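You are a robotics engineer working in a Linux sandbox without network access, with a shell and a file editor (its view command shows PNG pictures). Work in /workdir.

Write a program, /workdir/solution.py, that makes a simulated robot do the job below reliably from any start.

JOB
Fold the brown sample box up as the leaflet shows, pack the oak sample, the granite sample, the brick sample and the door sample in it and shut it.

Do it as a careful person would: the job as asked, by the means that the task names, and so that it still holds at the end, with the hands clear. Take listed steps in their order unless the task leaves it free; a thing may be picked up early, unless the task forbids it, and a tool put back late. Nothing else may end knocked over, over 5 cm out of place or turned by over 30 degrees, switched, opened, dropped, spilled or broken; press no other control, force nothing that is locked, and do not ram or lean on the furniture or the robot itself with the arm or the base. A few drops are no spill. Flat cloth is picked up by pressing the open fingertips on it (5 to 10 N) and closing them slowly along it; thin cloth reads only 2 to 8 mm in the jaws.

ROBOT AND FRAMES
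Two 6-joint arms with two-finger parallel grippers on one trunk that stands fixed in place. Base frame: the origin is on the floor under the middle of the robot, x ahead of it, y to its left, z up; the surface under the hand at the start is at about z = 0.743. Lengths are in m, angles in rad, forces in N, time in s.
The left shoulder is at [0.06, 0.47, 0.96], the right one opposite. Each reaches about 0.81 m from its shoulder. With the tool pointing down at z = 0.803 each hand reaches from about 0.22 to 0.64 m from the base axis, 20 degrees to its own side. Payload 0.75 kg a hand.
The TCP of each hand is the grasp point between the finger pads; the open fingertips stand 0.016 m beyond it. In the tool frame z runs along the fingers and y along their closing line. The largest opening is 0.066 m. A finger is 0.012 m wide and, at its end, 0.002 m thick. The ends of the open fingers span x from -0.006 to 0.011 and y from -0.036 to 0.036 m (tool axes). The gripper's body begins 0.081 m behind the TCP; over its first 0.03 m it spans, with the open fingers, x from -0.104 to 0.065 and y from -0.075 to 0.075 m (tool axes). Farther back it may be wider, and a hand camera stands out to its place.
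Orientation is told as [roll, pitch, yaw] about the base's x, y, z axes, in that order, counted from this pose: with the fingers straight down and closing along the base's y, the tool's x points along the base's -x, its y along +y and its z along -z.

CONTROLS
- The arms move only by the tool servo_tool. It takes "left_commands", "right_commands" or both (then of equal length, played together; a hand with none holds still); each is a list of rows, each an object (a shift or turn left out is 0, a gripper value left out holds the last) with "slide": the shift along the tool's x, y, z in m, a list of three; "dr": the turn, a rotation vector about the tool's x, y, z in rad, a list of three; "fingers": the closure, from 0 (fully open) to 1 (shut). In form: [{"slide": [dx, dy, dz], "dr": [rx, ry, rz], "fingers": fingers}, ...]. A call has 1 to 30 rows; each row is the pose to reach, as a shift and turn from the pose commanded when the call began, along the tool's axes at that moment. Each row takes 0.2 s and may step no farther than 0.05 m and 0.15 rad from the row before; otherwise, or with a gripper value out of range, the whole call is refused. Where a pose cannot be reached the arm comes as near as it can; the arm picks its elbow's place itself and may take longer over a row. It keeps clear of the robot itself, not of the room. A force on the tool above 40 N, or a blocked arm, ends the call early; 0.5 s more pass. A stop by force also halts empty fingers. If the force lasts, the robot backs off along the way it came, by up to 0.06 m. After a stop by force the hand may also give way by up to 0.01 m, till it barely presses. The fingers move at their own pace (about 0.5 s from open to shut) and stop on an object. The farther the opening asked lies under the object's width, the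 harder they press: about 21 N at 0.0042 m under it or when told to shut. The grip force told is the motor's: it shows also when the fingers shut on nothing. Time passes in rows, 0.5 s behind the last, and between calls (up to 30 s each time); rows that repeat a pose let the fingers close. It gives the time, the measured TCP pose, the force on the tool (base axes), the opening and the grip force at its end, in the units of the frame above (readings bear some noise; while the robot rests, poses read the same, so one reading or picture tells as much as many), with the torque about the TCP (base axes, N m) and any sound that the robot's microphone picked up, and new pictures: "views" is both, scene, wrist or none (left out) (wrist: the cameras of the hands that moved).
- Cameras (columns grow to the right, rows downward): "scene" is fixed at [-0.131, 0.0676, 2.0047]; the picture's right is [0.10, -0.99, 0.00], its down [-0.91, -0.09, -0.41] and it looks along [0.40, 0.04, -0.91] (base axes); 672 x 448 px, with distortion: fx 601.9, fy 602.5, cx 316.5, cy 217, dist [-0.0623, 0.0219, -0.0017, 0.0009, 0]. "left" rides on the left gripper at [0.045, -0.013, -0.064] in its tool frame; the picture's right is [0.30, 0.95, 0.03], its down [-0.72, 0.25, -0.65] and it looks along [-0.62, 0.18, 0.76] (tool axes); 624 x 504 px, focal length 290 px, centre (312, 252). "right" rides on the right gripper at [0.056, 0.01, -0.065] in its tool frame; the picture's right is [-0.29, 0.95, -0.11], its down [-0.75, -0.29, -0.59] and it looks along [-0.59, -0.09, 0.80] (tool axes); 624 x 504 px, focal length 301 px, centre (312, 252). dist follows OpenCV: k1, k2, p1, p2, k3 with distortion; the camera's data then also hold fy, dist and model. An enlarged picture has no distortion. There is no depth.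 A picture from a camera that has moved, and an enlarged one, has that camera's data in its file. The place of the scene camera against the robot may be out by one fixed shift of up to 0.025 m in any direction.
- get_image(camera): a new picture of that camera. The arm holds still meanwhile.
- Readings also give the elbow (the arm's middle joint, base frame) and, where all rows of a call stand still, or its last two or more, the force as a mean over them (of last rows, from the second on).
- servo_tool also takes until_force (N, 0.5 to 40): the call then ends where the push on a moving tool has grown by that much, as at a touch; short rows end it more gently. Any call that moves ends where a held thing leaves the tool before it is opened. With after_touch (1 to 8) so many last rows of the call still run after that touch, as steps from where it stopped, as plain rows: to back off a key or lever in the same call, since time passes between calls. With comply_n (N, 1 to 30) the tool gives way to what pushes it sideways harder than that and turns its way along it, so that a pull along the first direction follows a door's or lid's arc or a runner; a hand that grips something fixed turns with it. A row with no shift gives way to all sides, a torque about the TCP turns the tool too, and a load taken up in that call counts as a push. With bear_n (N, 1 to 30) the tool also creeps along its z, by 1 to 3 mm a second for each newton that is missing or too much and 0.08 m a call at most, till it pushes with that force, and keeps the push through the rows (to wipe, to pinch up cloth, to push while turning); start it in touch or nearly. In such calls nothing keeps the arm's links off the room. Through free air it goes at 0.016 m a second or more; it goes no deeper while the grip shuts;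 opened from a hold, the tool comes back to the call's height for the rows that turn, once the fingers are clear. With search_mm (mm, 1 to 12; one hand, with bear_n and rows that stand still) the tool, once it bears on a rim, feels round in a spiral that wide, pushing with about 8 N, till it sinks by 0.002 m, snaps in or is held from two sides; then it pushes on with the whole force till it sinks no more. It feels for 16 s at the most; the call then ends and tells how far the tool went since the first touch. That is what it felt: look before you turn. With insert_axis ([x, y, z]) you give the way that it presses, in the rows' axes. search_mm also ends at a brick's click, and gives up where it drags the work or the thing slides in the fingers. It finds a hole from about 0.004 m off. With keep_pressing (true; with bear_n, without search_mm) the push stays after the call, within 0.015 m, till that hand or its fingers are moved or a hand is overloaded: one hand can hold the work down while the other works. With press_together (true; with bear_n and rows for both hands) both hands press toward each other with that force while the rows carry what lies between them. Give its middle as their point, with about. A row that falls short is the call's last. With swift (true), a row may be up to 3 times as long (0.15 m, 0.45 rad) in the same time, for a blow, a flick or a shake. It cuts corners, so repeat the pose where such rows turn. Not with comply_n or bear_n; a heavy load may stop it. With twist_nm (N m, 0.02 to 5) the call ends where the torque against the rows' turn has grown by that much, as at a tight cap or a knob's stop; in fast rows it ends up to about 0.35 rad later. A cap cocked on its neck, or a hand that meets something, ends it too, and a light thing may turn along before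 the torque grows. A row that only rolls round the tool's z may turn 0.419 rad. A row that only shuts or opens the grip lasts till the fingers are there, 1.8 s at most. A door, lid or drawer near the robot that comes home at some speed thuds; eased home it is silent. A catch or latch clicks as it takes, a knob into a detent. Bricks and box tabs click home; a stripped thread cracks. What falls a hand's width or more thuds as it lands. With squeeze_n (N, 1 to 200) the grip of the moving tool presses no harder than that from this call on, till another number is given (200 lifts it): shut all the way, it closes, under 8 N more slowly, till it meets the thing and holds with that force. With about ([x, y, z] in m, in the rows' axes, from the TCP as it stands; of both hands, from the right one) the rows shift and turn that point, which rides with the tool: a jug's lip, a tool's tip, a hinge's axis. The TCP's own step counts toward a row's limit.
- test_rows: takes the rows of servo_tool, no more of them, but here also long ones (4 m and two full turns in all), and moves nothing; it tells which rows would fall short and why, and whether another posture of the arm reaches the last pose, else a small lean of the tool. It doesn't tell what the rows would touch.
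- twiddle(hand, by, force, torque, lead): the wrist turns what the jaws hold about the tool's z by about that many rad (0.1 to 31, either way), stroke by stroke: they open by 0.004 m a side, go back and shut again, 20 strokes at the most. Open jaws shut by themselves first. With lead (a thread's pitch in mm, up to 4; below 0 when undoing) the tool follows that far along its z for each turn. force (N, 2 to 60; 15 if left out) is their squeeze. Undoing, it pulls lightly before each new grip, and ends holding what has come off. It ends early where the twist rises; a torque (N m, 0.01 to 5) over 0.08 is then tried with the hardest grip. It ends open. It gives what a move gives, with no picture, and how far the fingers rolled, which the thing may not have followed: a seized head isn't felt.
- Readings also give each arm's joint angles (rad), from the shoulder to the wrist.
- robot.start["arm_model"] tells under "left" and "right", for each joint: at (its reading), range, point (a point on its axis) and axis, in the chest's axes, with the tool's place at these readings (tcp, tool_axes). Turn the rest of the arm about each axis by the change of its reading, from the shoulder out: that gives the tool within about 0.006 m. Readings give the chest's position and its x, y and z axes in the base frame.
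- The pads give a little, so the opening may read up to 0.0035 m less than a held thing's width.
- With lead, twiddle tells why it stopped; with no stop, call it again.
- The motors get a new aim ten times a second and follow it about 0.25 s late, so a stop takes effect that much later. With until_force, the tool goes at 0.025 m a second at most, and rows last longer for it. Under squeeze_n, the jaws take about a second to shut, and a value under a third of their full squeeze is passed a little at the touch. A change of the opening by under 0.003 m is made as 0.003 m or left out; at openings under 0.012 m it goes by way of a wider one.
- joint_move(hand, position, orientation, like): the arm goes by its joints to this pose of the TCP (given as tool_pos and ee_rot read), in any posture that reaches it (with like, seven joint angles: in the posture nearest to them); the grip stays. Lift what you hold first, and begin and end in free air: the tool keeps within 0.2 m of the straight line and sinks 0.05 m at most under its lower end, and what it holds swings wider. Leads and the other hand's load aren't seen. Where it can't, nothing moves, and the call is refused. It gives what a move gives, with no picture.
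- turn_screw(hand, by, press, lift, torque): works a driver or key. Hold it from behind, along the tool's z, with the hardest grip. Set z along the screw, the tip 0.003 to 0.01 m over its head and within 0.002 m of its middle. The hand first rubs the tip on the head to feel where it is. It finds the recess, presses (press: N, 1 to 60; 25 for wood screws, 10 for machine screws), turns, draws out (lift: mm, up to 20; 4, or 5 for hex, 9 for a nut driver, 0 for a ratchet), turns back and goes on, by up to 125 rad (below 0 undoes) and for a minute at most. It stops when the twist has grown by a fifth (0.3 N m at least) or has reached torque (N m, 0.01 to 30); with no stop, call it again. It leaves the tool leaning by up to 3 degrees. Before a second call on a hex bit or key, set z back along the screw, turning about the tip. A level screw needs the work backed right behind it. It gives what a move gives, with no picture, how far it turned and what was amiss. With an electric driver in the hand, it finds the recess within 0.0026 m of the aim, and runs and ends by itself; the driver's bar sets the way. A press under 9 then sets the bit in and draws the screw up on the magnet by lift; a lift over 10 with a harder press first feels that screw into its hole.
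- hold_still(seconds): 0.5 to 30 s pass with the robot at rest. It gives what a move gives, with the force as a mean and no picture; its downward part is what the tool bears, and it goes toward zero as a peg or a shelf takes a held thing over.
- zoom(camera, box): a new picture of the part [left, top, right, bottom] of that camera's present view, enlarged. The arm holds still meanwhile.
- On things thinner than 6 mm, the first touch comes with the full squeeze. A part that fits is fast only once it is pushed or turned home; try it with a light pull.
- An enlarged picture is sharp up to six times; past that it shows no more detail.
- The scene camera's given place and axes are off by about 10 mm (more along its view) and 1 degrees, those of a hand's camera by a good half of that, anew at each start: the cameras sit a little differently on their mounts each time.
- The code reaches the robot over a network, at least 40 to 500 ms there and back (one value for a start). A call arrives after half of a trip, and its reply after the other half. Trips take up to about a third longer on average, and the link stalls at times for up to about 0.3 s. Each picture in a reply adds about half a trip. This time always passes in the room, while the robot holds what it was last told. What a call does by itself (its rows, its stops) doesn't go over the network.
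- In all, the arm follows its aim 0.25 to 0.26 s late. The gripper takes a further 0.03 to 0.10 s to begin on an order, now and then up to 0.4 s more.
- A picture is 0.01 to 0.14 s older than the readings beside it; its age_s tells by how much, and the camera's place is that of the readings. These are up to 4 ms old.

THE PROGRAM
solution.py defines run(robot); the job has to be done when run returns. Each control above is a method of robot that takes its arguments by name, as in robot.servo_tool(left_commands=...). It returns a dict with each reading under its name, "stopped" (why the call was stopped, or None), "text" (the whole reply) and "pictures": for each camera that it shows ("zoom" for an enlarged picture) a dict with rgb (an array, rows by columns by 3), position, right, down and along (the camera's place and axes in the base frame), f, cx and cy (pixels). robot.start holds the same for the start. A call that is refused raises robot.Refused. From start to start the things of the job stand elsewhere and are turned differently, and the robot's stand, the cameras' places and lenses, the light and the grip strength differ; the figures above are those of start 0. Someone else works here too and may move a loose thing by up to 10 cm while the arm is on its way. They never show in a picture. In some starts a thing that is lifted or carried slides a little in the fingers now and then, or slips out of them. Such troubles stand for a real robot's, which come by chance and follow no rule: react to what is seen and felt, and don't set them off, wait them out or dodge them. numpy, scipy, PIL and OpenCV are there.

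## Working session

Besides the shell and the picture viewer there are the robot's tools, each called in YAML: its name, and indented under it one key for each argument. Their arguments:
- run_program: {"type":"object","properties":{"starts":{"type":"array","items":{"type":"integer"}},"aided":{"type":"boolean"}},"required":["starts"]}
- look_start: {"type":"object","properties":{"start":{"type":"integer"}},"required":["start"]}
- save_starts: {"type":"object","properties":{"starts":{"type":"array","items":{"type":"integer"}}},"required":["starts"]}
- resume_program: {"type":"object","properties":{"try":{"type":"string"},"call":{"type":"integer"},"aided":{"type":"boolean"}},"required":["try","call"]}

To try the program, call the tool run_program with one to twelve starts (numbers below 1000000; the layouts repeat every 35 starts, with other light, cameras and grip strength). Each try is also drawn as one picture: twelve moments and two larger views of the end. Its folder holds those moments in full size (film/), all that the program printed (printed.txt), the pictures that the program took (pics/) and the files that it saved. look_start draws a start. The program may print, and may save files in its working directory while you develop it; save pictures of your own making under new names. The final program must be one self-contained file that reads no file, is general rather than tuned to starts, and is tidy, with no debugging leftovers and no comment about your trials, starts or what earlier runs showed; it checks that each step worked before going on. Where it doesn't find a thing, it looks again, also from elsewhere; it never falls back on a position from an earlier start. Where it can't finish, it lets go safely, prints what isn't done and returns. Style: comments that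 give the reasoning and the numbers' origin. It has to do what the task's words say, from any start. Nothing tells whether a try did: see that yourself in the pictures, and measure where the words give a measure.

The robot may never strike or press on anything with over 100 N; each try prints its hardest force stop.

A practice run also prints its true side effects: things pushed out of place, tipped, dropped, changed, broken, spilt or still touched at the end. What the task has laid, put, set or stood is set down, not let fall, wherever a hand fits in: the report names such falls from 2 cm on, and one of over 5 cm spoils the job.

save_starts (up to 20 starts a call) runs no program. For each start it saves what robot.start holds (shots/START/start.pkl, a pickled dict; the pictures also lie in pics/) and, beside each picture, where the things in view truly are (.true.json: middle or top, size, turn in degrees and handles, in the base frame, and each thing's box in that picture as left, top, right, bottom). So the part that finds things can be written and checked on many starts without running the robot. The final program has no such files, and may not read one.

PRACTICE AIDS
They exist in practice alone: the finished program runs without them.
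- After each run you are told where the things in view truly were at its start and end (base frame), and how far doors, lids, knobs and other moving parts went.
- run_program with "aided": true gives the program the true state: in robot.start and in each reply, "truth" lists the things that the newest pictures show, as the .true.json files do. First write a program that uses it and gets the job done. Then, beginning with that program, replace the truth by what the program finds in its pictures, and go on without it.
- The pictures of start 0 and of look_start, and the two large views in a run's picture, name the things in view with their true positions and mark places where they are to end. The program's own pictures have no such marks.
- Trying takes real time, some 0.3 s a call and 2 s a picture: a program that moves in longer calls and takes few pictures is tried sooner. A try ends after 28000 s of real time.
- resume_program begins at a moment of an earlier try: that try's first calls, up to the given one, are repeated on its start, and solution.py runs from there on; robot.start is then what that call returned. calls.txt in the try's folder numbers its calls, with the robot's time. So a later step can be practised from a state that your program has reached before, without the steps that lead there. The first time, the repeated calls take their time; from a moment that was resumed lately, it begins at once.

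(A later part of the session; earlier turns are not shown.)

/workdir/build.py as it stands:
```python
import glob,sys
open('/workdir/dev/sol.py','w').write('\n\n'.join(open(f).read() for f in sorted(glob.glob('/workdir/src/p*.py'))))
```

```bash
cd /workdir && cat src/p6_room.py src/p3_things.py
```

```text
# --------------------------------------------------------------------------------------------------------- planning

# Joint ranges to plan in: short of the stops, of a stretched elbow and of a straight wrist, which flips.
EASY_LOW, EASY_HIGH = np.array([-2.9, -1.7, -1.05, -2.4, 0.2, -2.9]), np.array([2.9, 1.15, 1.47, 2.4, 2.1, 2.9])
# A step can be done with the hand leaning along the crease, and with either finger outermost.
Style = namedtuple("Style", "lean flip")
Choice = namedtuple("Choice", "place style leeway")


def across(crease, style, point, direction, offset=0.0, along=0.0):
    """The pose of a hand that closes across a crease.  Seen along the crease, the hand stands in this direction
    from its fingertips, and the point lies offset from the middle between them, toward the smaller angles."""
    back, out = np.array([cos(direction), 0, sin(direction)]), np.array([sin(direction), 0, -cos(direction)])
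    return crease @ hand_pose(np.array([point[0], along, point[1]]) - offset * out,
                              -back * cos(style.lean) - Y * sin(style.lean), style.flip * out)


def slant(poses):
    return np.degrees(np.arccos(np.clip(-poses[..., 2, 2], -1, 1)))


def sweep(make, keys, n=8):
    """Ways made from rows of values, with n even steps from each row to the next."""
    rows = [keys[0]] + [row for a, b in zip(keys, keys[1:]) for row in np.linspace(a, b, n + 1)[1:]]
    return [make(*row) for row in rows]


def forearm(arm, poses):
    """For each hand pose, where the elbow is and which way the forearm runs from it."""
    elbow = SHOULDER[arm.side] + Rotation.from_euler("ZY", posture(arm.side, poses)[:, :2]).apply(UPPER_ARM)
    return elbow[:, None], unit(poses[:, :3, 3] - HAND * poses[:, :3, 2] - elbow)[:, None]


def forearm_gap(arm, poses, points):
    """For each hand pose, how far its set of points is from the forearm, which is some 70 mm thick."""
    elbow, along = forearm(arm, poses)
    points = points - elbow
    return norm(points - along * np.clip((points * along).sum(-1, keepdims=True), 0, FOREARM), axis=-1).min(-1) - 35


def balls(arm, poses):
    """For each hand pose, the middles of balls that make up the hand and the forearm."""
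    elbow, along = forearm(arm, poses)
    return np.concatenate([moved(poses, HAND_BALLS), elbow + along * np.arange(100, FOREARM, 35)[:, None]], 1)


def body_gap(points):
    """How far points are, at least, from the robot's platform and from the arms' feet on it.  What stands too
    high under the platform jams there, so height counts fourfold."""
    x, y, z = np.moveaxis(points, -1, 0)
    from_axis = np.hypot(x - SHOULDER["left"][0], abs(y) - SHOULDER["left"][1])
    return np.minimum(np.maximum(x - PLATFORM_FRONT, np.maximum(z - PLATFORM_TOP, 4 * (PLATFORM_UNDER - z))),
                      np.maximum(from_axis - 120, abs(z - 910) - 90))


def hull_of(points):
    return cv2.convexHull(points[:, :2].astype(np.float32))[:, 0].astype(float)


def depth_in(hull, points):
    """How far points are within a convex outline, seen from above."""
    inward = unit(np.roll(hull, -1, 0) - hull) @ [[0, 1], [-1, 0]]
    return (points[..., :2] @ inward.T - (hull * inward).sum(1)).min(-1)


def yielding(leeway):
    """Card gives way where it brushes against something, so the room that it lacks counts half."""
    return np.maximum(leeway, leeway / 2)


class Room:
    """What the hands and the box have to keep clear of, and how far the table is known to reach."""

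    def __init__(self, blank):
        # The blank's rim may stand out a little over the table's edge.
        self.z, self.samples, self.ground = blank.z, [], 0.9 * blank.corners()[:, :2] + 0.1 * blank.values[:2]
        self.bears(self.ground)
        # Till it is found, the leaflet is taken to stand right behind the blank.
        self.leaflet = Leaflet([*moved(blank.pose, 165 * X)[:2], blank.values[2]], blank.z)

    def bears(self, points):
        """The table is convex, so it reaches at least round all that has been seen to stand on it."""
        self.ground = hull_of(np.r_[self.ground, points[:, :2]])

    def footing(self, points):
        return depth_in(self.ground, points)

    def gap(self, points):
        """How far points are, at least, from the robot's body, the leaflet and the samples."""
        x, y, z = np.moveaxis(moved(inv(self.leaflet.pose), points), -1, 0)
        before = (z * LEAFLET_BACK - x * LEAFLET_UP) / np.hypot(LEAFLET_BACK, LEAFLET_UP)
        gaps = [body_gap(points), np.maximum(before, np.maximum(abs(y) - LEAFLET_HALF, z - LEAFLET_UP))]
        for sample in self.samples:
            x, y, z = np.moveaxis(abs(moved(inv(sample.pose), points)) - sample.values[3:] * (0.5, 0.5, 1), -1, 0)
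            gaps.append(np.maximum(x, np.maximum(y, z)))
        return np.minimum.reduce(gaps)

    def leeway(self, arm, poses):
        """By how much a row of hand poses, or each of a stack of such rows, could be off before the hand comes
        within 10 mm of something or a joint leaves its easy range.  A radian counts as 150 mm."""
        q = posture(arm.side, poses) - arm.error[:6]
        swing = abs(np.diff(q, axis=-2)).max((-1, -2), initial=0)
        joints = np.minimum(np.minimum(q - EASY_LOW, EASY_HIGH - q).min((-1, -2)), 1.8 - swing)
        points = moved(poses, HAND_OUTLINE)
        on_table = points[..., 2:, 2].min((-1, -2)) < self.z + 2
        # The robot stops a hand 15 mm from its body, and goes by the readings in that.
        near_body = hand_pose((260, SHOULDER[arm.side][1] / 2, PLATFORM_TOP))
        misread = chain(arm.side, arm.joints(near_body))[0] @ inv(near_body)
        away = poses[..., None, :3, 3] - near_body[:3, 3]
        gap = np.minimum(self.gap(points), body_gap(moved(misread, points - away) + away) - 5)
        return np.minimum(150 * joints, gap.min((-1, -2)) - 10) - 100 * on_table

    def standing(self, places, points):
        """The like for points of the box, in its own frame, with the box at these places."""
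        bottom, points = (moved(lying(places, self.z), p) for p in (PANELS["bottom"].pieces[0], points))
        return np.minimum(yielding(self.gap(points).min(-1) - 6), self.footing(bottom).min(-1) + 10)

    def choose(self, arm, box, plan, leans, other_leeway, places):
        """The place of the box and the style that leave a step the most leeway, and that leeway.  Beyond 15 mm
        more is no better; then it counts not to lean the hand and not to move the box, or not far.  Further needs
        are told by other_leeway(box's pose, hand's poses), which is asked only where it can matter."""
        def worth(leeway):
            return min(3 * leeway, leeway, 15)

        def rim(corners):
            return moved(local, np.linspace(corners[:-2:2], corners[2::2], 3, endpoint=False).reshape(-1, 3))

        def some(ways):
            return [ways[k] for k in sorted(set(np.linspace(0, len(ways) - 1, 13).round().astype(int)))]

        here, local, shape = box.values[:3], inv(box.pose), box.corners()
        lifted = {k: rim(way.box) for k, way in enumerate(some(plan(box, Style(0, 1)))) if way.box is not None}
        places = np.r_[[here], places]
        room = np.minimum.reduce([self.standing(places, points) for points in [rim(shape), *lifted.values()]])
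        for share in (0.25, 0.5, 0.75):  # The way there may be as tight as the present place.
            passing = self.standing(here + share * (places - here), rim(shape))
            room -= 100 * (passing < min(passing[0], 0) - 1)
        keep = (room > -10) | (np.arange(len(room)) == 0)
        places, room, options = places[keep], room[keep], []
        boxes = lying(places, self.z)
        effort = np.r_[0, 9 + 0.02 * norm((places - here)[1:] * (1, 1, 5), axis=1)]
        for style in map(Style._make, product(leans, (1, -1))):
            ways = some(plan(box, style))
            poses = boxes[:, None] @ local @ np.array([way.pose for way in ways])
            pressing = moved(poses[:, [way.press > 0 for way in ways]], HAND_OUTLINE[:2])
            leeways = np.minimum.reduce(
                [room, self.leeway(arm, poses), self.footing(pressing).min((-1, -2), initial=99)]
                + [yielding(forearm_gap(arm, poses[:, k], moved(boxes, points))) for k, points in lifted.items()])
            options += zip(leeways, effort + 0.35 * abs(style.lean), places, poses, repeat(style))
        best, most = None, -np.inf
        for leeway, cost, place, poses, style in sorted(options, key=lambda option: option[1] - worth(option[0])):
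            if worth(leeway) - cost <= most or best and leeway < -20:
                break
            leeway = min(leeway, other_leeway(lying(place, self.z), poses))
            if worth(leeway) - cost > most:
                best, most = Choice(place, style, leeway), worth(leeway) - cost
        return best
# ----------------------------------------------------------------------------------------------------------- things

CARD = 3.0
# A crease keeps this share of the angle to which it was bent, if it is held there: it creeps for some 10 s.
KEEPS, CREEP_TIME = 0.6, 10
Panel = namedtuple("Panel", "parent crease width pieces")


def die_cut():
    """The blank as measured in enlarged pictures.  Its frame lies under the middle of the bottom, with y toward
    the lid and x toward the side that is farther from the robot.  A crease's frame has x across the panel and z
    out of its inner face; a panel is made of convex pieces, each given by the corners of both its faces."""
    panels = {}

    def add(name, parent, at, outward, width, *pieces):
        solids = [np.array([(x, y, z) for x, y in piece for z in (0, CARD)], float) for piece in pieces]
        panels[name] = Panel(parent, lying([*at, heading(outward)], CARD / 2), width, solids)

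    def mirrored(half, m=-1):
        return [(m * x, y) for x, y in half]

    def whole(*half):
        return list(half) + mirrored(half)

    tab = [(36, -196), (38, -199), (69, -199), (71, -196)]
    # The box lies on its bottom or on its back wall and lid, so both hinge on the crease between them.
    add("bottom", None, (0, 81.5), -Y, 163, whole((96.5, -81.5), (96.5, 81.5)))
    add("front wall", "bottom", (0, -81.5), -Y, 55, whole((96.5, -81.5), (98.3, -87), (98.3, -136.5)))
    add("wall top", "front wall", (0, -136.5), -Y, 7, whole((94, -136.5), (94, -143.5)))
    add("inner wall", "wall top", (0, -143.5), -Y, 52.5, whole((94, -143.5), (91, -196)), tab, mirrored(tab))
    add("back wall", None, (0, 81.5), Y, 55.1, whole((96.5, 81.5), (97, 136.6)))
    add("lid", "back wall", (0, 136.6), Y, 152, whole((92, 136.6), (92, 288.5)))
    add("tuck", "lid", (0, 288.5), Y, 45.9, whole((87.5, 288.5), (76, 334.4)))
    for side, m in (("far", 1), ("near", -1)):
        add(f"{side} side", "bottom", (m * 96.5, 0), m * X, 55.5,
            mirrored([(96.5, -78.3), (152, -78.3), (152, 78.3), (96.5, 78.3)], m))
        add(f"{side} front ear", f"{side} side", (m * 125, -78.3), -Y, 59.9,
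            mirrored([(100, -78.3), (100, -138.2), (140, -138.2), (150, -118.2), (150, -78.3)], m))
        add(f"{side} back ear", f"{side} side", (m * 125, 78.3), Y, 58.5,
            mirrored([(100, 78.3), (100, 136.8), (140, 136.8), (150, 116.8), (150, 78.3)], m))
        add(f"{side} wing", "lid", (m * 91.5, 228), m * X, 47.9,
            mirrored([(91.5, 142), (102, 143.6), (111.4, 149.9), (120.4, 160), (130.1, 174.5), (139.4, 192.8),
                      (139.4, 262.8), (91.5, 281.2)], m))
    return panels


PANELS = die_cut()
CREASES = list(PANELS)
# The leaflet on its stand, measured in the scene pictures: half its width, and how far its top edge lies behind
# and above its foot.
LEAFLET_HALF, LEAFLET_BACK, LEAFLET_UP = 205.0, 150.0, 255.0


class Thing:
    """Something on the table.  Its values are x, y and yaw, then whatever else its shape depends on."""

    def __init__(self, values, z):
        self.values, self.z = np.array(values, float), z

    @property
    def pose(self):
        return lying(self.values[:3], self.z)

    def changed(self, values):
        return type(self)(values, self.z)

    def corners(self):
        return moved(self.pose, np.concatenate(self.solids()))


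class Box(Thing):
    """The box, with the angle of each crease; box[name] is that angle."""

    def __getitem__(self, name):
        return self.values[3 + CREASES.index(name)]

    def __setitem__(self, name, angle):
        self.values[3 + CREASES.index(name)] = angle

    def folded(self, angles):
        other = self.changed(self.values)
        for name, angle in angles.items():
            other[name] = angle
        return other

    def frames(self):
        frames = {None: np.eye(4)}
        for (name, panel), angle in zip(PANELS.items(), self.values[3:]):
            frames[name] = frames[panel.parent] @ turn(panel.crease[:3, 1], -angle, panel.crease[:3, 3])
        return frames

    def crease(self, name):
        """The frame of a panel's crease, as it lies on the panel's parent."""
        return self.pose @ self.frames()[PANELS[name].parent] @ PANELS[name].crease

    def solids(self):
        return [moved(F, piece) for name, F in self.frames().items() if name for piece in PANELS[name].pieces]

    def part(self, name):
        """One panel as a thing by itself."""
        return SimpleNamespace(pose=self.pose, solids=lambda: [moved(self.frames()[name], PANELS[name].pieces[0])])


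class Sample(Thing):
    """A sample, with its length, width and thickness."""

    USUAL = (68.0, 45.0, 20.5)

    def solids(self):
        return [grid((-0.5, 0.5), (-0.5, 0.5), (0, 1)) * self.values[3:]]


class Leaflet(Thing):
    """The leaflet; its frame lies in the middle of its foot, with x pointing under it."""

    def solids(self):
        return [np.array([(x, y, z) for x, z in ((0, 0), (LEAFLET_BACK, LEAFLET_UP))
                          for y in (-LEAFLET_HALF, LEAFLET_HALF)])]
```

```bash
cd /workdir && cat src/p7_bench.py src/p8_samples.py src/pb_packing.py
```

```text
# ---------------------------------------------------------------------------------------------------------- looking

TABLE_ABOUT = 743.0
# Standpoints for calibration: the point of the blank to look at, the camera's offset from it and the hand's roll.
# They begin high, while the arm's error is unknown, and spread over the tilts and rolls that folding needs.
LEFT_STANDPOINTS = [((0, 60), (-90, 0, 330), 0), ((0, 0), (20, -60, 290), -40), ((0, 200), (-40, 90, 280), 40),
                    ((0, 260), (-20, -110, 200), 85), ((-70, 230), (70, 0, 190), 10), ((90, 200), (-140, 0, 170), -10),
                    ((100, 0), (20, 0, 190), 0), ((-100, 0), (-50, -30, 200), 25), ((0, -130), (0, 110, 200), -70),
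                    ((0, -120), (-30, -110, 200), -110), ((60, -60), (-130, 0, 210), -170),
                    ((0, 180), (0, 20, 230), -150)]
RIGHT_STANDPOINTS = [((0, -110), (-50, -140, 330), 70), ((0, -130), (-120, -200, 260), 30),
                     ((0, -130), (60, -200, 260), 110), ((0, -140), (0, -60, 240), 150),
                     ((0, -140), (-40, -100, 220), 0), ((0, -140), (0, -260, 220), 80),
                     ((0, -120), (30, -120, 300), 50)]


class Bench:
    """The robot at the table: what it knows of the things there, and how it looks and gets ready for a step."""

    def __init__(self, robot):
        self.robot = robot
        self.left, self.right = Arm(robot, "left"), Arm(robot, "right")
        self.box = self.room = None
        self.focus, self.outcomes = np.zeros(3), [{}]

    @property
    def front_locked(self):
        return self.left.clicks > 0

    def travel(self, arm, T, width=None, holding=False):
        tops = [self.box.folded(outcome).corners()[:, 2].max() for outcome in self.outcomes]
        top = max(tops) if arm is self.left else self.box.z + 56
        arm.travel(T, max(top + 35, self.box.z + 70), width, holding)

    def park(self, arm):
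        T = hand_pose([280, 440 if arm is self.left else -330, 970])
        if norm((arm.aim() - T)[:3, 3]) > 20:
            self.travel(arm, T, WIDEST)
            arm.command_known = False  # The commanded pose of an idle arm wanders by up to 10 mm in time.

    def picture(self, arm):
        return hand_view(arm, self.robot.get_image(camera=arm.side)["pictures"][arm.side])

    def scene(self, *earlier):
        """A view of the scene camera.  The arms are black, so with earlier pictures they can be taken out."""
        picture = self.robot.get_image(camera="scene")["pictures"]["scene"]
        view = View(picture, camera_pose(picture))
        for other in earlier:
            view.rgb = np.where((other.rgb.sum(-1) > 1.15 * view.rgb.sum(-1))[..., None], other.rgb, view.rgb)
        view.hide_platform()
        return view

    def view_from(self, arm, target, offset, roll=0.0):
        """Look at the target just past the fingertips, from as near to target + offset as there is room for."""
        sight, options = unit(22 * X - arm.mount[:3, 3] * (1, 0.5, 1)), []
        for change in grid(range(-120, 121, 30), range(-240, 121, 30), (0, 40, 80), (-30, 0, 30)):
            eye = target + offset + change[:3]
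            R = (hand_pose(eye, target - eye, np.r_[polar(1, 90 + roll + change[3]), 0])[:3, :3]
                 @ hand_pose(eye, sight)[:3, :3].T)
            options.append((norm(change), pose(R, eye - R @ arm.mount[:3, 3])))
        change, poses = map(np.array, zip(*options))
        leeway = self.room.leeway(arm, poses[:, None])
        if leeway.max() < 15:
            raise Setback("there is no room to look from")
        self.travel(arm, poses[np.where(leeway < 15, np.inf, change).argmin()], WIDEST)
        return self.picture(arm)

    def find_blank(self):
        """Find the flat blank with the scene camera, anywhere within the left arm's reach."""
        views = [self.scene()]
        for arm, y in ((self.right, -330), (self.left, 440), (self.left, 200), (self.left, 650)):
            arm.travel(hand_pose([280, y, 1000]), 1000, WIDEST)
            if arm is self.right:
                continue
            views.append(self.scene(*views))
            blank = Box(np.r_[380, 260, 0, np.zeros(len(CREASES))], TABLE_ABOUT)
            views[-1].seek_card(views[-1].colours_round(blank)[0])
            blank = search(views[-1:], search(views[-1:], blank, 240, 60, 14, 4), 20, 6, 5, 1.5)
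            fit = refine(views[-1:], blank, np.r_[20, 20, 5, blank.values[3:]], (8, 0.012))
            if fit.points > 120:
                return blank, views[-1]
        raise Setback("the flat box was not found")

    def sight_blank(self, arm, standpoints, sightings):
        """Calibrate an arm on the flat blank, from standpoints given as (point of the blank, offset, roll)."""
        enough = len(sightings) + 2 * len(standpoints) // 3
        for point, offset, roll in standpoints:
            try:
                view = self.view_from(arm, moved(self.box.pose, (*point, 0)), offset, roll)
                sighting = sighting_of(self.box, arm, view)
            except Setback:
                continue
            if sighting:
                sightings.append(sighting)
                self.box = calibrate(list(dict.fromkeys(s.arm for s in sightings)), sightings, [], self.box)
        if len(sightings) < enough:
            raise Setback(f"the flat box has been moved, or the {arm.side} hand's camera does not make it out")

    def touch_blank(self, point):
        """The left arm's joint readings with its shut fingers resting on the blank, near this point of it."""
        arm, points = self.left, grid(range(-70, 71, 20), range(-60, 261, 20), [CARD])
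        poses = np.array([hand_pose(at) for at in moved(self.box.pose, points)])
        tight = np.maximum(20 - self.room.leeway(arm, poses[:, None]), 0)
        T = poses[(norm(points[:, :2] - point, axis=1) + 20 * tight).argmin()]
        self.travel(arm, raised(T, 40), 0)
        arm.move(raised(T, 10), pace=12)
        for depth in range(0, 13, 3):
            arm.move(raised(T, -depth), press=3, pace=5)
            if arm.reading("ft_force")[2] > 6:  # Friction alone reads as up to 4 N.
                return posture(arm.side, arm.read())
        raise Setback("the box was not felt where it was seen")

    def survey(self):
        """Find the blank, calibrate both arms and the scene camera on it, and find the leaflet."""
        self.box, scene = self.find_blank()
        self.room, sightings = Room(self.box), []
        self.left.error, self.right.error = np.zeros((2, len(Arm.ERROR_SIZE)))
        self.sight_blank(self.left, LEFT_STANDPOINTS[:-2], sightings)
        scene = self.scene(scene)
        self.park(self.left)
        self.sight_blank(self.right, RIGHT_STANDPOINTS, sightings)
        self.park(self.right)
        self.sight_blank(self.left, LEFT_STANDPOINTS[-2:], sightings)  # These show that it has lain still.
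        self.park(self.left)
        scene.seek_card(scene.colours_round(self.box)[0])
        seen = search([scene], search([scene], self.box, 80, 6, 8, 2), 10, 3, 4, 1)
        fit = refine([scene], seen, np.r_[20, 20, 5, seen.values[3:]], (8, 0.012))
        scene.eye = self.box.pose @ inv(fit.thing.pose) @ fit.eyes[0]
        for sighting in sightings:
            sighting.view.eye = sighting.arm.camera(sighting.q)
        for arm in (self.left, self.right):
            colours = [sighting.view.colours_round(self.box) for sighting in sightings if sighting.arm is arm]
            arm.card_colour, arm.table_colour = np.median(colours, 0)
        self.room = Room(self.box)
        leaflet, agreement = find_leaflet([sighting.view for sighting in sightings] + [scene], self.box.z)
        if agreement > 1:  # As much as one perfect picture.
            self.room.leaflet = leaflet
            self.room.bears(leaflet.corners())
        touches = [self.touch_blank(point) for point in ((60, -40), (0, 40), (40, 220))]
        self.box = calibrate([self.left, self.right], sightings, touches, self.box)
        self.room.z = self.box.z

    def expect(self, *outcomes):
        """Note at which angles a move may leave some creases, the likeliest first.  The next look decides."""
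        self.outcomes = [*outcomes, {name: self.box[name] for name in outcomes[0]}]
        self.box = self.box.folded(outcomes[0])

    def look(self):
        """Measure the box from two sides of the point in focus.  It may have been moved by 10 cm; if it is not
        made out within that, it is looked for farther afield, from higher up."""
        target, views = moved(self.box.pose, self.focus), []
        for offsets, reach, swing, enough in ((((-100, -60, 260), (40, 70, 260)), 130, 30, 0.78),
                                              (((-60, 100, 400), (-60, -100, 400)), 260, 90, 0.66)):
            for offset in sorted(offsets, key=lambda offset: norm(target + offset - self.left.aim()[:3, 3])):
                views.append(self.view_from(self.left, target, offset, self.box.values[2]))
                views[-1].seek_card(self.left.card_colour)
            fits = []
            for outcome in self.outcomes:
                if all(fit.share < 0.88 for fit in fits):  # The right shape has some 0.85 to 0.99 of its outline.
                    fits.append(measure(views, self.box.folded(outcome), list(outcome), reach, swing))
            fit = max(fits, key=lambda fit: fit.points * fit.share ** 3)
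            if fit.points > 60 and fit.share > enough:
                self.box, self.outcomes = fit.thing, [{}]
                return views
        raise Setback("the box does not look as it should")
# ---------------------------------------------------------------------------------------------------------- samples

SAMPLES = 4
# Holds on a sample, in its frame: across its width, upright or leaning along it to reach farther, and tilted by as
# much as its thickness allows.  The pads' middle lies 3 mm along the hand's x.
HOLDS = np.array([shift((4 * sin(lean), 0, 7 + abs(tilt) / 3)) @ turn(X, tilt)
                  @ hand_pose((0, 0, 0), (sin(lean), 0, -cos(lean)), flip * Y) @ shift(-3 * X)
                  for tilt, lean, flip in product((0, -10, 10), (0, -20, 20, -35, 35, -45, 45), (1, -1))])
UPRIGHT = HOLDS[:2]
TRAY_MOUTH = grid((-89, 89), (-69, 72), [55])


def with_run_up(poses):
    """Each pose, after the one from which the hand sees what it is about to take."""
    return np.stack([raised(poses, 15) @ shift(-60 * Z), poses], -3)


def widened(corners, by):
    return (corners[:, None] + grid((-by, by), (-by, by), [0])).reshape(-1, 3)


class Carrier(Bench):
    """Finding the samples and moving them about."""

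    def __init__(self, robot):
        super().__init__(robot)
        self.packed, self.slots = [], []  # The packed samples' corners in the box's frame, and the free slots.
        self.carried = None  # The arm that holds a sample, and the pose in which it took it.
        self.underway = None  # A sample that was last on its way to the tray.

    def in_tray(self, sample):
        return sample.z > self.box.z

    def for_samples(self, arm, view):
        for thing in (self.box, self.room.leaflet):
            for solid in thing.solids():
                view.hide(moved(thing.pose, widened(solid, 4)))
        view.seek_samples(arm.table_colour, self.box.z)
        return view

    def look_in_tray(self):
        """The sample that was on its way to the tray, if it is seen in there.  In a bare tray, shadows and walls
        make up for at most 0.7 of a rim."""
        views = self.look()
        for view in views:
            view.clear *= view.covered_by(moved(self.box.pose, TRAY_MOUTH))
            for corners in self.packed:
                view.hide(moved(self.box.pose, widened(corners[1::2], 2)))
        sample, share = find_in_tray(views, self.box, self.underway)
        return sample if share > 0.75 else None

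    def find_samples(self):
        """Look over the table, from more and more places, till all samples that are not yet packed are found."""
        views, strays, sizes = [], [], [Sample.USUAL]
        if self.underway:  # It may have slipped into the tray, or have tumbled off a wall onto its edge.
            strays += filter(None, [self.look_in_tray()])
            sizes.append(self.underway.values[[3, 5, 4]])
        for arm, standpoints in (
                (self.right, [((420, -160), 20), ((460, 0), 110), ((340, -40), -30)]),
                (self.right, [((580, -150), 60), ((280, -240), 80), ((450, -300), -20)]),
                (self.left, [((330, 130), -30), ((520, 150), -90), ((400, 350), 30)])):
            self.park(self.left if arm is self.right else self.right)
            for at, roll in standpoints:
                offset = 340 * Z - 70 * np.r_[unit(at - SHOULDER[arm.side][:2]), 0]
                views.append(self.for_samples(arm, self.view_from(arm, np.r_[at, self.box.z], offset, roll)))
            self.room.samples = strays + samples_in(views, self.box.z, range(180, 760, 8), range(-380, 420, 8), sizes)
            if len(self.room.samples) >= SAMPLES - len(self.packed):
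                break
        self.park(arm)
        del self.room.samples[SAMPLES - len(self.packed):]
        for sample in self.room.samples:
            self.room.bears(sample.corners())

    def from_box(self, points):
        """How far points are from the tray and from what lies behind it, each taken as a solid block."""
        corners, points = (moved(inv(self.box.pose), p) for p in (self.box.corners(), points))
        return np.minimum(*(np.maximum(block.min(0) - points, points - block.max(0)).max(-1)
                            for block in (corners[corners[:, 1] < 100], corners[corners[:, 1] > 100])))

    def free_round(self, points):
        """How far points on the table are from the box, from all else and from the table's known edge."""
        return np.minimum.reduce([self.from_box(points), self.room.gap(points), self.room.footing(points) + 10])

    def room_for(self, arm, grasps):
        """The leeway of a hand that comes to each of these poses."""
        poses = with_run_up(grasps)
        return np.minimum(self.room.leeway(arm, poses), self.from_box(moved(poses, HAND_OUTLINE[2:])).min((-1, -2)) - 8)

    def reach_for(self, arm, sample, hold):
        """Go close to a hold on a sample, measure the sample from there and return it as it lies now."""
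        self.park(self.left if arm is self.right else self.right)
        self.travel(arm, with_run_up(sample.pose @ hold)[0], WIDEST)
        if self.in_tray(sample):
            return sample
        view = self.for_samples(arm, self.picture(arm))
        fit = refine([view], search([view], sample, 15, 12, 3, 3), (5, 5, 5, 1.5, 1.5, 1), (0.3, 0.001), (16, 8, 5))
        if is_sample(fit):
            return fit.thing
        # At the picture's or the table's edge too little of the outline shows, but the top still has to be there.
        top = grid(np.linspace(-0.4, 0.4, 5), np.linspace(-0.4, 0.4, 5), [1]) * sample.values[3:]
        shown = view.value(view.evidence, moved(sample.pose, top))
        if shown.sum() < 0.5 * np.count_nonzero(shown):
            raise Setback("a sample is no longer where it was")
        return sample

    def take(self, arm, sample, hold):
        sample = self.reach_for(arm, sample, hold)
        grasp, width = sample.pose @ hold, sample.values[4]
        if self.in_tray(sample):
            arm.fingers(width + 10)
        arm.move(grasp @ shift(-30 * Z), pace=12)
        arm.settle(2)
        arm.move(grasp, pace=7)
        arm.squeeze = 200
        arm.fingers(0)
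        if abs(arm.opening() + 1.5 - width) > 7:
            raise Setback("the fingers have not got hold of a sample")
        self.carried = (arm, grasp)

    def carry(self, arm, T):
        """Carry the held sample just over the other samples, the walls or the lid, and lower it till it bears."""
        way = widened(np.linspace(arm.aim()[:3, 3], T[:3, 3], 12) * (1, 1, 0) + self.box.z * Z, 45)
        lift = next((lift for lift in (38, 68) if self.from_box(way + lift * Z).min() > 3), 190)
        arm.travel(raised(T, min(lift, 65)), self.box.z + 7 + lift, holding=True)
        arm.settle(holding=True)
        arm.move(raised(T, 12), pace=10, holding=True)
        arm.follow([Way(T, None, 3)] * 2, pace=4, holding=True)

    def release(self, arm):
        self.carried = None
        arm.let_go(min(arm.opening() + 10, WIDEST), 60)

    def lay_elsewhere(self, sample, suits):
        """Lay a sample where suits(poses) gives a leeway, with either hand.  Return it, or None for lack of room."""
        places = grid(range(250, 601, 20), range(-160, 301, 20), range(0, 360, 30))
        poses = lying(places, sample.z)
        room = np.minimum(suits(poses), self.free_round(poses[:, :3, 3]) - 50)
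        places, poses, room, options = places[room > 0], poses[room > 0], room[room > 0], []
        for arm, hold in product((self.right, self.left), HOLDS):
            here = self.room_for(arm, sample.pose @ hold)
            if here > -3 and len(places):
                there = np.minimum(room, self.room_for(arm, poses @ hold))
                turning = abs(posture(arm.side, poses @ hold) - posture(arm.side, sample.pose @ hold)).sum(1)
                worth = (min(2 * here, 20) - slant(hold) / 6 - 50 * abs(hold[2, 1])
                         + np.minimum(there, 20) - 1.3 * turning)
                options += zip(worth[there > 0], places[there > 0], repeat(arm), repeat(hold))
        if not options:
            return None
        _, place, arm, hold = max(options, key=lambda option: option[0])
        self.take(arm, sample, hold)
        self.carry(arm, lying(place, sample.z) @ hold)
        self.release(arm)
        return sample.changed(np.r_[place, sample.values[3:]])

    def clear(self, away, within, beyond):
        """Lay the samples that are within one distance of a region beyond another, as far as there is room for
        them.  The distance is told by away(points)."""
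        self.find_samples()
        for sample in [sample for sample in self.room.samples if away(sample.pose[:3, 3]) < within]:
            self.room.samples.remove(sample)
            try:
                sample = self.lay_elsewhere(sample, lambda poses: away(poses[:, :3, 3]) - beyond) or sample
            finally:
                self.room.samples.append(sample)
        self.park(self.right)

    def draw(self, sample, toward):
        """Draw a sample that cannot be gripped up to 45 mm toward a point: with the fingertips hooked behind it
        or, failing room for that, pressed on it, where they slip by about half the way."""
        options, at, penned = [], sample.pose[:3, 3], self.in_tray(sample)
        far = min(norm((toward - at)[:2]), 45)
        for arm, swing, lean, flip, aside, hooked in product(
                (self.left, self.right), range(0, 360, 30), (0, 20, 35, 45), (1, -1), range(-60, 61, 30),
                {not penned, False}):
            outward = np.r_[polar(1, heading(at - SHOULDER[arm.side]) + swing), 0]
            way = np.r_[polar(1, heading(toward - at) + aside), 0]
            behind = abs(way @ sample.pose[:3, :2]) @ sample.values[3:5] / 2 + 16 + lean / 4 if hooked else 0
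            start = hand_pose(at - behind * way + (sample.values[5] - 11.5 * hooked) * Z,
                              outward * sin(lean) - Z * cos(lean), flip * np.cross(Z, outward))
            ends = np.array([raised(start, 22), start, shift((far + 15 * hooked) * way) @ start])
            leeway = min(self.room_for(arm, ends).min(), 15 if penned else self.free_round(at + far * way) - 40)
            worth = min(3 * leeway, 15) + 12 * hooked - abs(aside) / 10 - lean / 20
            options.append((worth, leeway, arm, inv(sample.pose) @ ends, 0 if hooked else 14))
        _, leeway, arm, touches, press = max(options, key=lambda option: option[0])
        if leeway < -6:
            raise Setback("a sample lies out of reach")
        above, start, end = self.reach_for(arm, sample, touches[1]).pose @ touches
        arm.fingers(16)
        arm.follow([Way(above), Way(start)] + [Way(start, None, press)] * 2, pace=8)
        arm.move(end, press=press, pace=8)
        arm.rise(40, pace=8)
# ---------------------------------------------------------------------------------------------------------- packing

Slot = namedtuple("Slot", "length x row")
HANDOVER = np.array([380, 0, TABLE_ABOUT])  # The middle of where both hands reach.


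def slots_for(lengths):
    """Places in the tray for two rows of two samples, 7 mm end to end.  The longest shares a row with the
    shortest, which keeps all from the side walls, where the lid's wings come down."""
    a, b, c, d = sorted(lengths)
    return [Slot(a, d / 2 + 3.5, 1), Slot(d, -a / 2 - 3.5, 1), Slot(b, c / 2 + 3.5, -1), Slot(c, -b / 2 - 3.5, -1)]


def in_slot(slot, width):
    """A sample's pose in the box's frame.  The rows lie 14 mm apart, for a finger."""
    return shift((slot.x, 1.5 + (width / 2 + 7) * slot.row, CARD))


class Packer(Placer):
    """Bringing the samples within the left hand's reach and laying them in the tray."""

    def bring_tray(self):
        """Slide the tray to where the left hand reaches its free slots, clear of the loose samples."""
        def over_slots(box, style):
            grasps = [box.pose @ in_slot(slot, 50) @ UPRIGHT[int(style.flip < 0)] for slot in self.slots]
            return [Way(raised(T, height), WIDEST) for T in grasps for height in (100, 0)]

        self.focus = 20 * Z
        self.approach(over_slots, left_of=max([110] + [sample.values[1] + 90 for sample in self.room.samples]))

    def lay_in_tray(self, sample, hold):
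        """Lay a sample in the slot for its length.  Return it as it is then seen to lie, or else as it was felt."""
        arm, slot = self.left, min(self.slots, key=lambda slot: abs(slot.length - sample.values[3]))
        self.take(arm, sample, hold)
        self.underway, place = sample, self.box.pose @ in_slot(slot, arm.opening() + 1.5)
        self.carry(arm, place @ UPRIGHT[self.room.leeway(arm, with_run_up(place @ UPRIGHT)).argmax()])
        if (arm.at() - arm.aim())[2, 3] > 8:
            raise Setback("a sample does not go down into the tray")
        self.release(arm)
        felt = Sample(np.r_[place[:2, 3], self.box.values[2], sample.values[3:]], place[2, 3])
        return self.look_in_tray() or felt

    def count_as_packed(self, sample):
        """Count a sample as packed if it lies in a free slot, and move the slot beside it along."""
        for slot in self.slots:
            off = inv(self.box.pose @ in_slot(slot, sample.values[4])) @ sample.pose
            if norm(off[:2, 3]) < 11 and abs(off[0, 1]) < sin(12):
                self.slots = [other._replace(x=other.x + off[0, 3] * (other.row == slot.row))
                              for other in self.slots if other is not slot]
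                self.packed.append(moved(inv(self.box.pose), sample.corners()))
                self.underway = None
                return True
        return False

    def hemmed_in(self, sample):
        """Whether the tray's walls or the packed samples leave no room for a finger beside a sample."""
        aside = sample.values[4] / 2 + 7
        tips = moved(inv(self.box.pose) @ sample.pose, grid((-7, 7), (-aside, aside), [7]))
        blocked = [((tips > corners.min(0)) & (tips < corners.max(0))).all(1) for corners in self.packed]
        return self.in_tray(sample) and (np.any(blocked) or np.any(abs(tips[:, :2]) > (84, 66)))

    def handle(self, sample):
        """Take a sample one stage on: into the tray if the left hand can take it upright, else to where it can.
        Return the sample if it is still loose and its place is known."""
        def upright(poses):
            return self.room_for(self.left, poses[..., None, :, :] @ UPRIGHT)

        if self.count_as_packed(sample):
            return None
        if not self.in_tray(sample) and self.from_box(sample.pose[:3, 3]) < 40:
            self.room.samples.append(sample)
            self.bring_tray()
            return self.room.samples.clear()  # With the tray out of the way, the sample is to be measured anew.
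        if sample.values[5] > sample.values[4]:  # Drawn across by its top, a sample on its edge tips back.
            return self.draw(sample, max(moved(sample.pose, [45 * Y, -45 * Y]), key=self.free_round))
        if upright(sample.pose).max() > -3 and not self.hemmed_in(sample):
            return self.lay_in_tray(sample, UPRIGHT[upright(sample.pose).argmax()])
        if self.in_tray(sample):
            return self.draw(sample, np.mean([self.box.pose @ in_slot(slot, 45) for slot in self.slots], 0)[:3, 3])
        return self.lay_elsewhere(sample, lambda poses: upright(poses).max(1) - 5) or self.draw(sample, HANDOVER)
```

```bash
cd /workdir && python3 build.py && cp dev/sol.py solution.py && cp dev/sol.py tmp/sol_084.py && python3 -c "import solution" && awk 'length>120' solution.py | head; python3 -m pyflakes solution.py 2>&1 | head; wc -l solution.py
```

```text
python3.13: No module named pyflakes
2092 solution.py
```

run_program:
  starts: [32,33,34,110,133,135,105,107,113,116,120,123]

```text
start 32: the program ran to its end; ended at 2719 s after 1012 calls; force stops 1, the hardest at 40 N; side effects: none; picture: runs/084_start32/film.png
truly, at the start (base frame, m): brown sample box middle [0.363, 0.147, 0.744], turned -8.0 degrees; oak sample middle [0.282, -0.277, 0.753], turned 162.0 degrees; brown sample box inside top [0.363, 0.149, 0.745], turned -8.0 degrees; granite sample middle [0.419, -0.258, 0.753], turned -177.0 degrees; brick sample middle [0.225, -0.134, 0.753], turned -112.0 degrees; door sample middle [0.504, -0.164, 0.751], turned -144.0 degrees; brown sample box front wall middle [0.348, 0.039, 0.744], turned to -0.0 degrees (shut 90.0, open 0.0); brown sample box wall top middle [0.344, 0.008, 0.744], turned to -0.0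 degrees (shut 90.0, open 0.0); brown sample box left front ear middle [0.225, 0.058, 0.744], turned to -0.0 degrees (shut 90.0, open 0.0); brown sample box left side middle [0.24, 0.164, 0.744], turned to -0.0 degrees (shut 90.0, open 0.0); brown sample box inner wall middle [0.34, -0.022, 0.744], turned to -0.0 degrees (shut 90.0, open 0.0); brown sample box right front ear middle [0.471, 0.023, 0.744], turned to -0.0 degrees (shut 90.0, open 0.0); brown sample box right side middle [0.486, 0.13, 0.744], turned to 0.0 degrees (shut 90.0, open 0.0); brown sample box back wall middle [0.378, 0.255, 0.744], turned to -0.0 degrees (shut 90.0, open 0.0); brown sample box left back ear middle [0.255, 0.271, 0.744], turned to 0.0 degrees (shut 90.0, open 0.0); brown sample box right back ear middle [0.501, 0.236, 0.744], turned to 0.0 degrees (shut 90.0, open 0.0)
truly, at the end (base frame, m): brown sample box middle [0.377, 0.265, 0.744], turned 15.0 degrees; brown sample box left back ear middle [0.292, 0.323, 0.771], turned to 89.8 degrees (shut 90.0, open 0.0); brown sample box back wall middle [0.356, 0.345, 0.771], turned to 87.9 degrees (shut 90.0, open 0.0); brown sample box lid middle [0.375, 0.272, 0.795], turned to 94.4 degrees (shut 90.0, open 0.0); brown sample box left lid wing middle [0.29, 0.246, 0.774], turned to 98.6 degrees (shut 90.0, open 0.0); brown sample box left side middle [0.284, 0.24, 0.771], turned to 89.7 degrees (shut 90.0, open 0.0); brown sample box right side middle [0.47, 0.29, 0.771], turned to 89.7 degrees (shut 90.0, open 0.0); brown sample box wall top middle [0.397, 0.189, 0.799], turned to 82.6 degrees (shut 90.0, open 0.0); brown sample box lid flap middle [0.395, 0.197, 0.769], turned to 85.4 degrees (shut 90.0, open 0.0); brown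 sample box inner wall middle [0.396, 0.193, 0.772], turned to 96.6 degrees (shut 90.0, open 0.0); brown sample box front wall middle [0.398, 0.186, 0.771], turned to 89.5 degrees (shut 90.0, open 0.0); air scrubber switch middle [0.353, -0.524, 0.614], turned to -0.0 degrees (shut 0.0, open 50.0)
truly, parts that move: brown sample box front wall turns from 90 (shut) to 0 (open) degrees: -0 at the start, -0 to 90.5 on the way, 89.5 at the end; brown sample box wall top turns from 90 (shut) to 0 (open) degrees: -0 at the start, -0 to 98.4 on the way, 82.6 at the end; brown sample box left front ear turns from 90 (shut) to 0 (open) degrees: -0 at the start, -20.2 to 141.8 on the way, 89.6 at the end; brown sample box left side turns from 90 (shut) to 0 (open) degrees: -0 at the start, -0 to 145 on the way, 89.7 at the end; brown sample box inner wall turns from 90 (shut) to 0 (open) degrees: -0 at the start, -0 to 108.1 on the way, 96.6 at the end; brown sample box right front ear turns from 90 (shut) to 0 (open) degrees: -0 at the start, -24.3 to 140.5 on the way, 89.6 at the end; brown sample box right side turns from 90 (shut) to 0 (open) degrees: 0 at the start, 0 to 146.5 on the way, 89.7 at the end; brown sample box back wall turns from 90 (shut) to 0 (open) degrees: -0 at the start, -2 to 90.6 on the way, 87.9 at the end
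Setback while trying to fold the far side: stopped in row 1 (left hand): the force on the tool passed its limit at 40 N (the readings are from after the stop); the commanded pose is now the measured one.
The box is folded, packed and shut.

start 33: the program ran to its end; ended at 2631 s after 1025 calls; force stops 0; side effects: none; picture: runs/084_start33/film.png
truly, at the start (base frame, m): brown sample box middle [0.37, 0.107, 0.751], turned 0.0 degrees; oak sample middle [0.447, -0.18, 0.761], turned -116.0 degrees; brown sample box inside top [0.37, 0.109, 0.752], turned 0.0 degrees; granite sample middle [0.33, -0.168, 0.759], turned 35.0 degrees; brick sample middle [0.541, -0.134, 0.759], turned -31.0 degrees; door sample middle [0.445, -0.306, 0.759], turned 79.0 degrees; brown sample box left side middle [0.246, 0.106, 0.751], turned to 0.0 degrees (shut 90.0, open 0.0); brown sample box front wall middle [0.371, -0.002, 0.751], turned to -0.0 degrees (shut 90.0, open 0.0); brown sample box back wall middle [0.369, 0.216, 0.751], turned to -0.0 degrees (shut 90.0, open 0.0); brown sample box left front ear middle [0.247, -0.002, 0.751], turned to -0.0 degrees (shut 90.0, open 0.0); brown sample box wall top middle [0.371, -0.033, 0.751], turned to -0.0 degrees (shut 90.0, open 0.0); brown sample box left back ear middle [0.245, 0.213, 0.751], turned to 0.0 degrees (shut 90.0, open 0.0); brown sample box right side middle [0.494, 0.108, 0.751], turned to 0.0 degrees (shut 90.0, open 0.0); brown sample box inner wall middle [0.371, -0.064, 0.751], turned to -0.0 degrees (shut 90.0, open 0.0); brown sample box right front ear middle [0.495, 0.0, 0.751], turned to -0.0 degrees (shut 90.0, open 0.0); brown sample box right back ear middle [0.493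, 0.216, 0.751], turned to 0.0 degrees (shut 90.0, open 0.0)
truly, at the end (base frame, m): brown sample box middle [0.38, 0.264, 0.751], turned 15.0 degrees; brown sample box left back ear middle [0.296, 0.323, 0.778], turned to 89.5 degrees (shut 90.0, open 0.0); brown sample box back wall middle [0.36, 0.344, 0.778], turned to 87.9 degrees (shut 90.0, open 0.0); brown sample box lid middle [0.379, 0.271, 0.803], turned to 94.5 degrees (shut 90.0, open 0.0); brown sample box left lid wing middle [0.293, 0.246, 0.781], turned to 98.1 degrees (shut 90.0, open 0.0); brown sample box left side middle [0.287, 0.239, 0.778], turned to 89.7 degrees (shut 90.0, open 0.0); brown sample box right side middle [0.474, 0.288, 0.778], turned to 89.7 degrees (shut 90.0, open 0.0); brown sample box wall top middle [0.4, 0.188, 0.806], turned to 85.0 degrees (shut 90.0, open 0.0); brown sample box lid flap middle [0.398, 0.196, 0.776], turned to 85.3 degrees (shut 90.0, open 0.0); brown sample box inner wall middle [0.399, 0.191, 0.779], turned to 94.2 degrees (shut 90.0, open 0.0); brown sample box front wall middle [0.401, 0.185, 0.778], turned to 89.5 degrees (shut 90.0, open 0.0); air scrubber switch middle [0.398, -0.506, 0.621], turned to -0.0 degrees (shut 0.0, open 50.0)
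truly, parts that move: brown sample box left side turns from 90 (shut) to 0 (open) degrees: 0 at the start, 0 to 145.4 on the way, 89.7 at the end; brown sample box front wall turns from 90 (shut) to 0 (open) degrees: -0 at the start, -0.1 to 90.7 on the way, 89.5 at the end; brown sample box back wall turns from 90 (shut) to 0 (open) degrees: -0 at the start, -2 to 90.6 on the way, 87.9 at the end; brown sample box left front ear turns from 90 (shut) to 0 (open) degrees: -0 at the start, -21.2 to 140.9 on the way, 89.6 at the end; brown sample box wall top turns from 90 (shut) to 0 (open) degrees: -0 at the start, -0.1 to 97.2 on the way, 85 at the end; brown sample box left back ear turns from 90 (shut) to 0 (open) degrees: 0 at the start, -21.5 to 148.7 on the way, 89.5 at the end; brown sample box right side turns from 90 (shut) to 0 (open) degrees: 0 at the start, 0 to 145.8 on the way, 89.7 at the end; brown sample box inner wall turns from 90 (shut) to 0 (open) degrees: -0 at the start, -0.2 to 108.1 on the way, 94.2 at the end
The box is folded, packed and shut.

start 34: the program ran to its end; ended at 2442 s after 1004 calls; force stops 0; side effects: none; picture: runs/084_start34/film.png
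truly, at the start (base frame, m): brown sample box middle [0.39, 0.179, 0.751], turned 17.0 degrees; oak sample middle [0.618, -0.045, 0.76], turned -159.0 degrees; brown sample box inside top [0.39, 0.18, 0.752], turned 17.0 degrees; granite sample middle [0.503, -0.076, 0.76], turned -37.0 degrees; brick sample middle [0.362, -0.17, 0.759], turned -167.0 degrees; door sample middle [0.33, -0.064, 0.758], turned -74.0 degrees; brown sample box back wall middle [0.359, 0.283, 0.751], turned to -0.0 degrees (shut 90.0, open 0.0); brown sample box left side middle [0.271, 0.143, 0.751], turned to 0.0 degrees (shut 90.0, open 0.0); brown sample box front wall middle [0.422, 0.074, 0.751], turned to -0.0 degrees (shut 90.0, open 0.0); brown sample box right side middle [0.509, 0.214, 0.751], turned to 0.0 degrees (shut 90.0, open 0.0); brown sample box left back ear middle [0.241, 0.246, 0.751], turned to 0.0 degrees (shut 90.0, open 0.0); brown sample box wall top middle [0.431, 0.044, 0.751], turned to -0.0 degrees (shut 90.0, open 0.0); brown sample box left front ear middle [0.302, 0.04, 0.751], turned to -0.0 degrees (shut 90.0, open 0.0); brown sample box right back ear middle [0.478, 0.317, 0.751], turned to 0.0 degrees (shut 90.0, open 0.0); brown sample box inner wall middle [0.439, 0.015, 0.751], turned to -0.0 degrees (shut 90.0, open 0.0); brown sample box right front ear middle [0.54, 0.111, 0.751], turned to -0.0 degrees (shut 90.0, open 0.0)
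truly, at the end (base frame, m): brown sample box middle [0.4, 0.278, 0.751], turned 16.0 degrees; brown sample box left back ear middle [0.314, 0.336, 0.779], turned to 89.5 degrees (shut 90.0, open 0.0); brown sample box back wall middle [0.378, 0.358, 0.779], turned to 87.9 degrees (shut 90.0, open 0.0); brown sample box lid middle [0.398, 0.285, 0.803], turned to 94.6 degrees (shut 90.0, open 0.0); brown sample box left lid wing middle [0.311, 0.258, 0.781], turned to 90.9 degrees (shut 90.0, open 0.0); brown sample box left side middle [0.307, 0.253, 0.779], turned to 89.7 degrees (shut 90.0, open 0.0); brown sample box right side middle [0.493, 0.304, 0.779], turned to 89.7 degrees (shut 90.0, open 0.0); brown sample box wall top middle [0.421, 0.203, 0.807], turned to 82.1 degrees (shut 90.0, open 0.0); brown sample box left front ear middle [0.356, 0.185, 0.779], turned to 89.6 degrees (shut 90.0, open 0.0); brown sample box lid flap middle [0.419, 0.211, 0.776], turned to 85.2 degrees (shut 90.0, open 0.0); brown sample box inner wall middle [0.42, 0.206, 0.78], turned to 97.1 degrees (shut 90.0, open 0.0); brown sample box front wall middle [0.422, 0.2, 0.779], turned to 89.5 degrees (shut 90.0, open 0.0); air scrubber switch middle [0.516, -0.362, 0.622], turned to -0.0 degrees (shut 0.0, open 50.0); leaflet middle [0.67, 0.28, 0.882], turned -85.0 degrees
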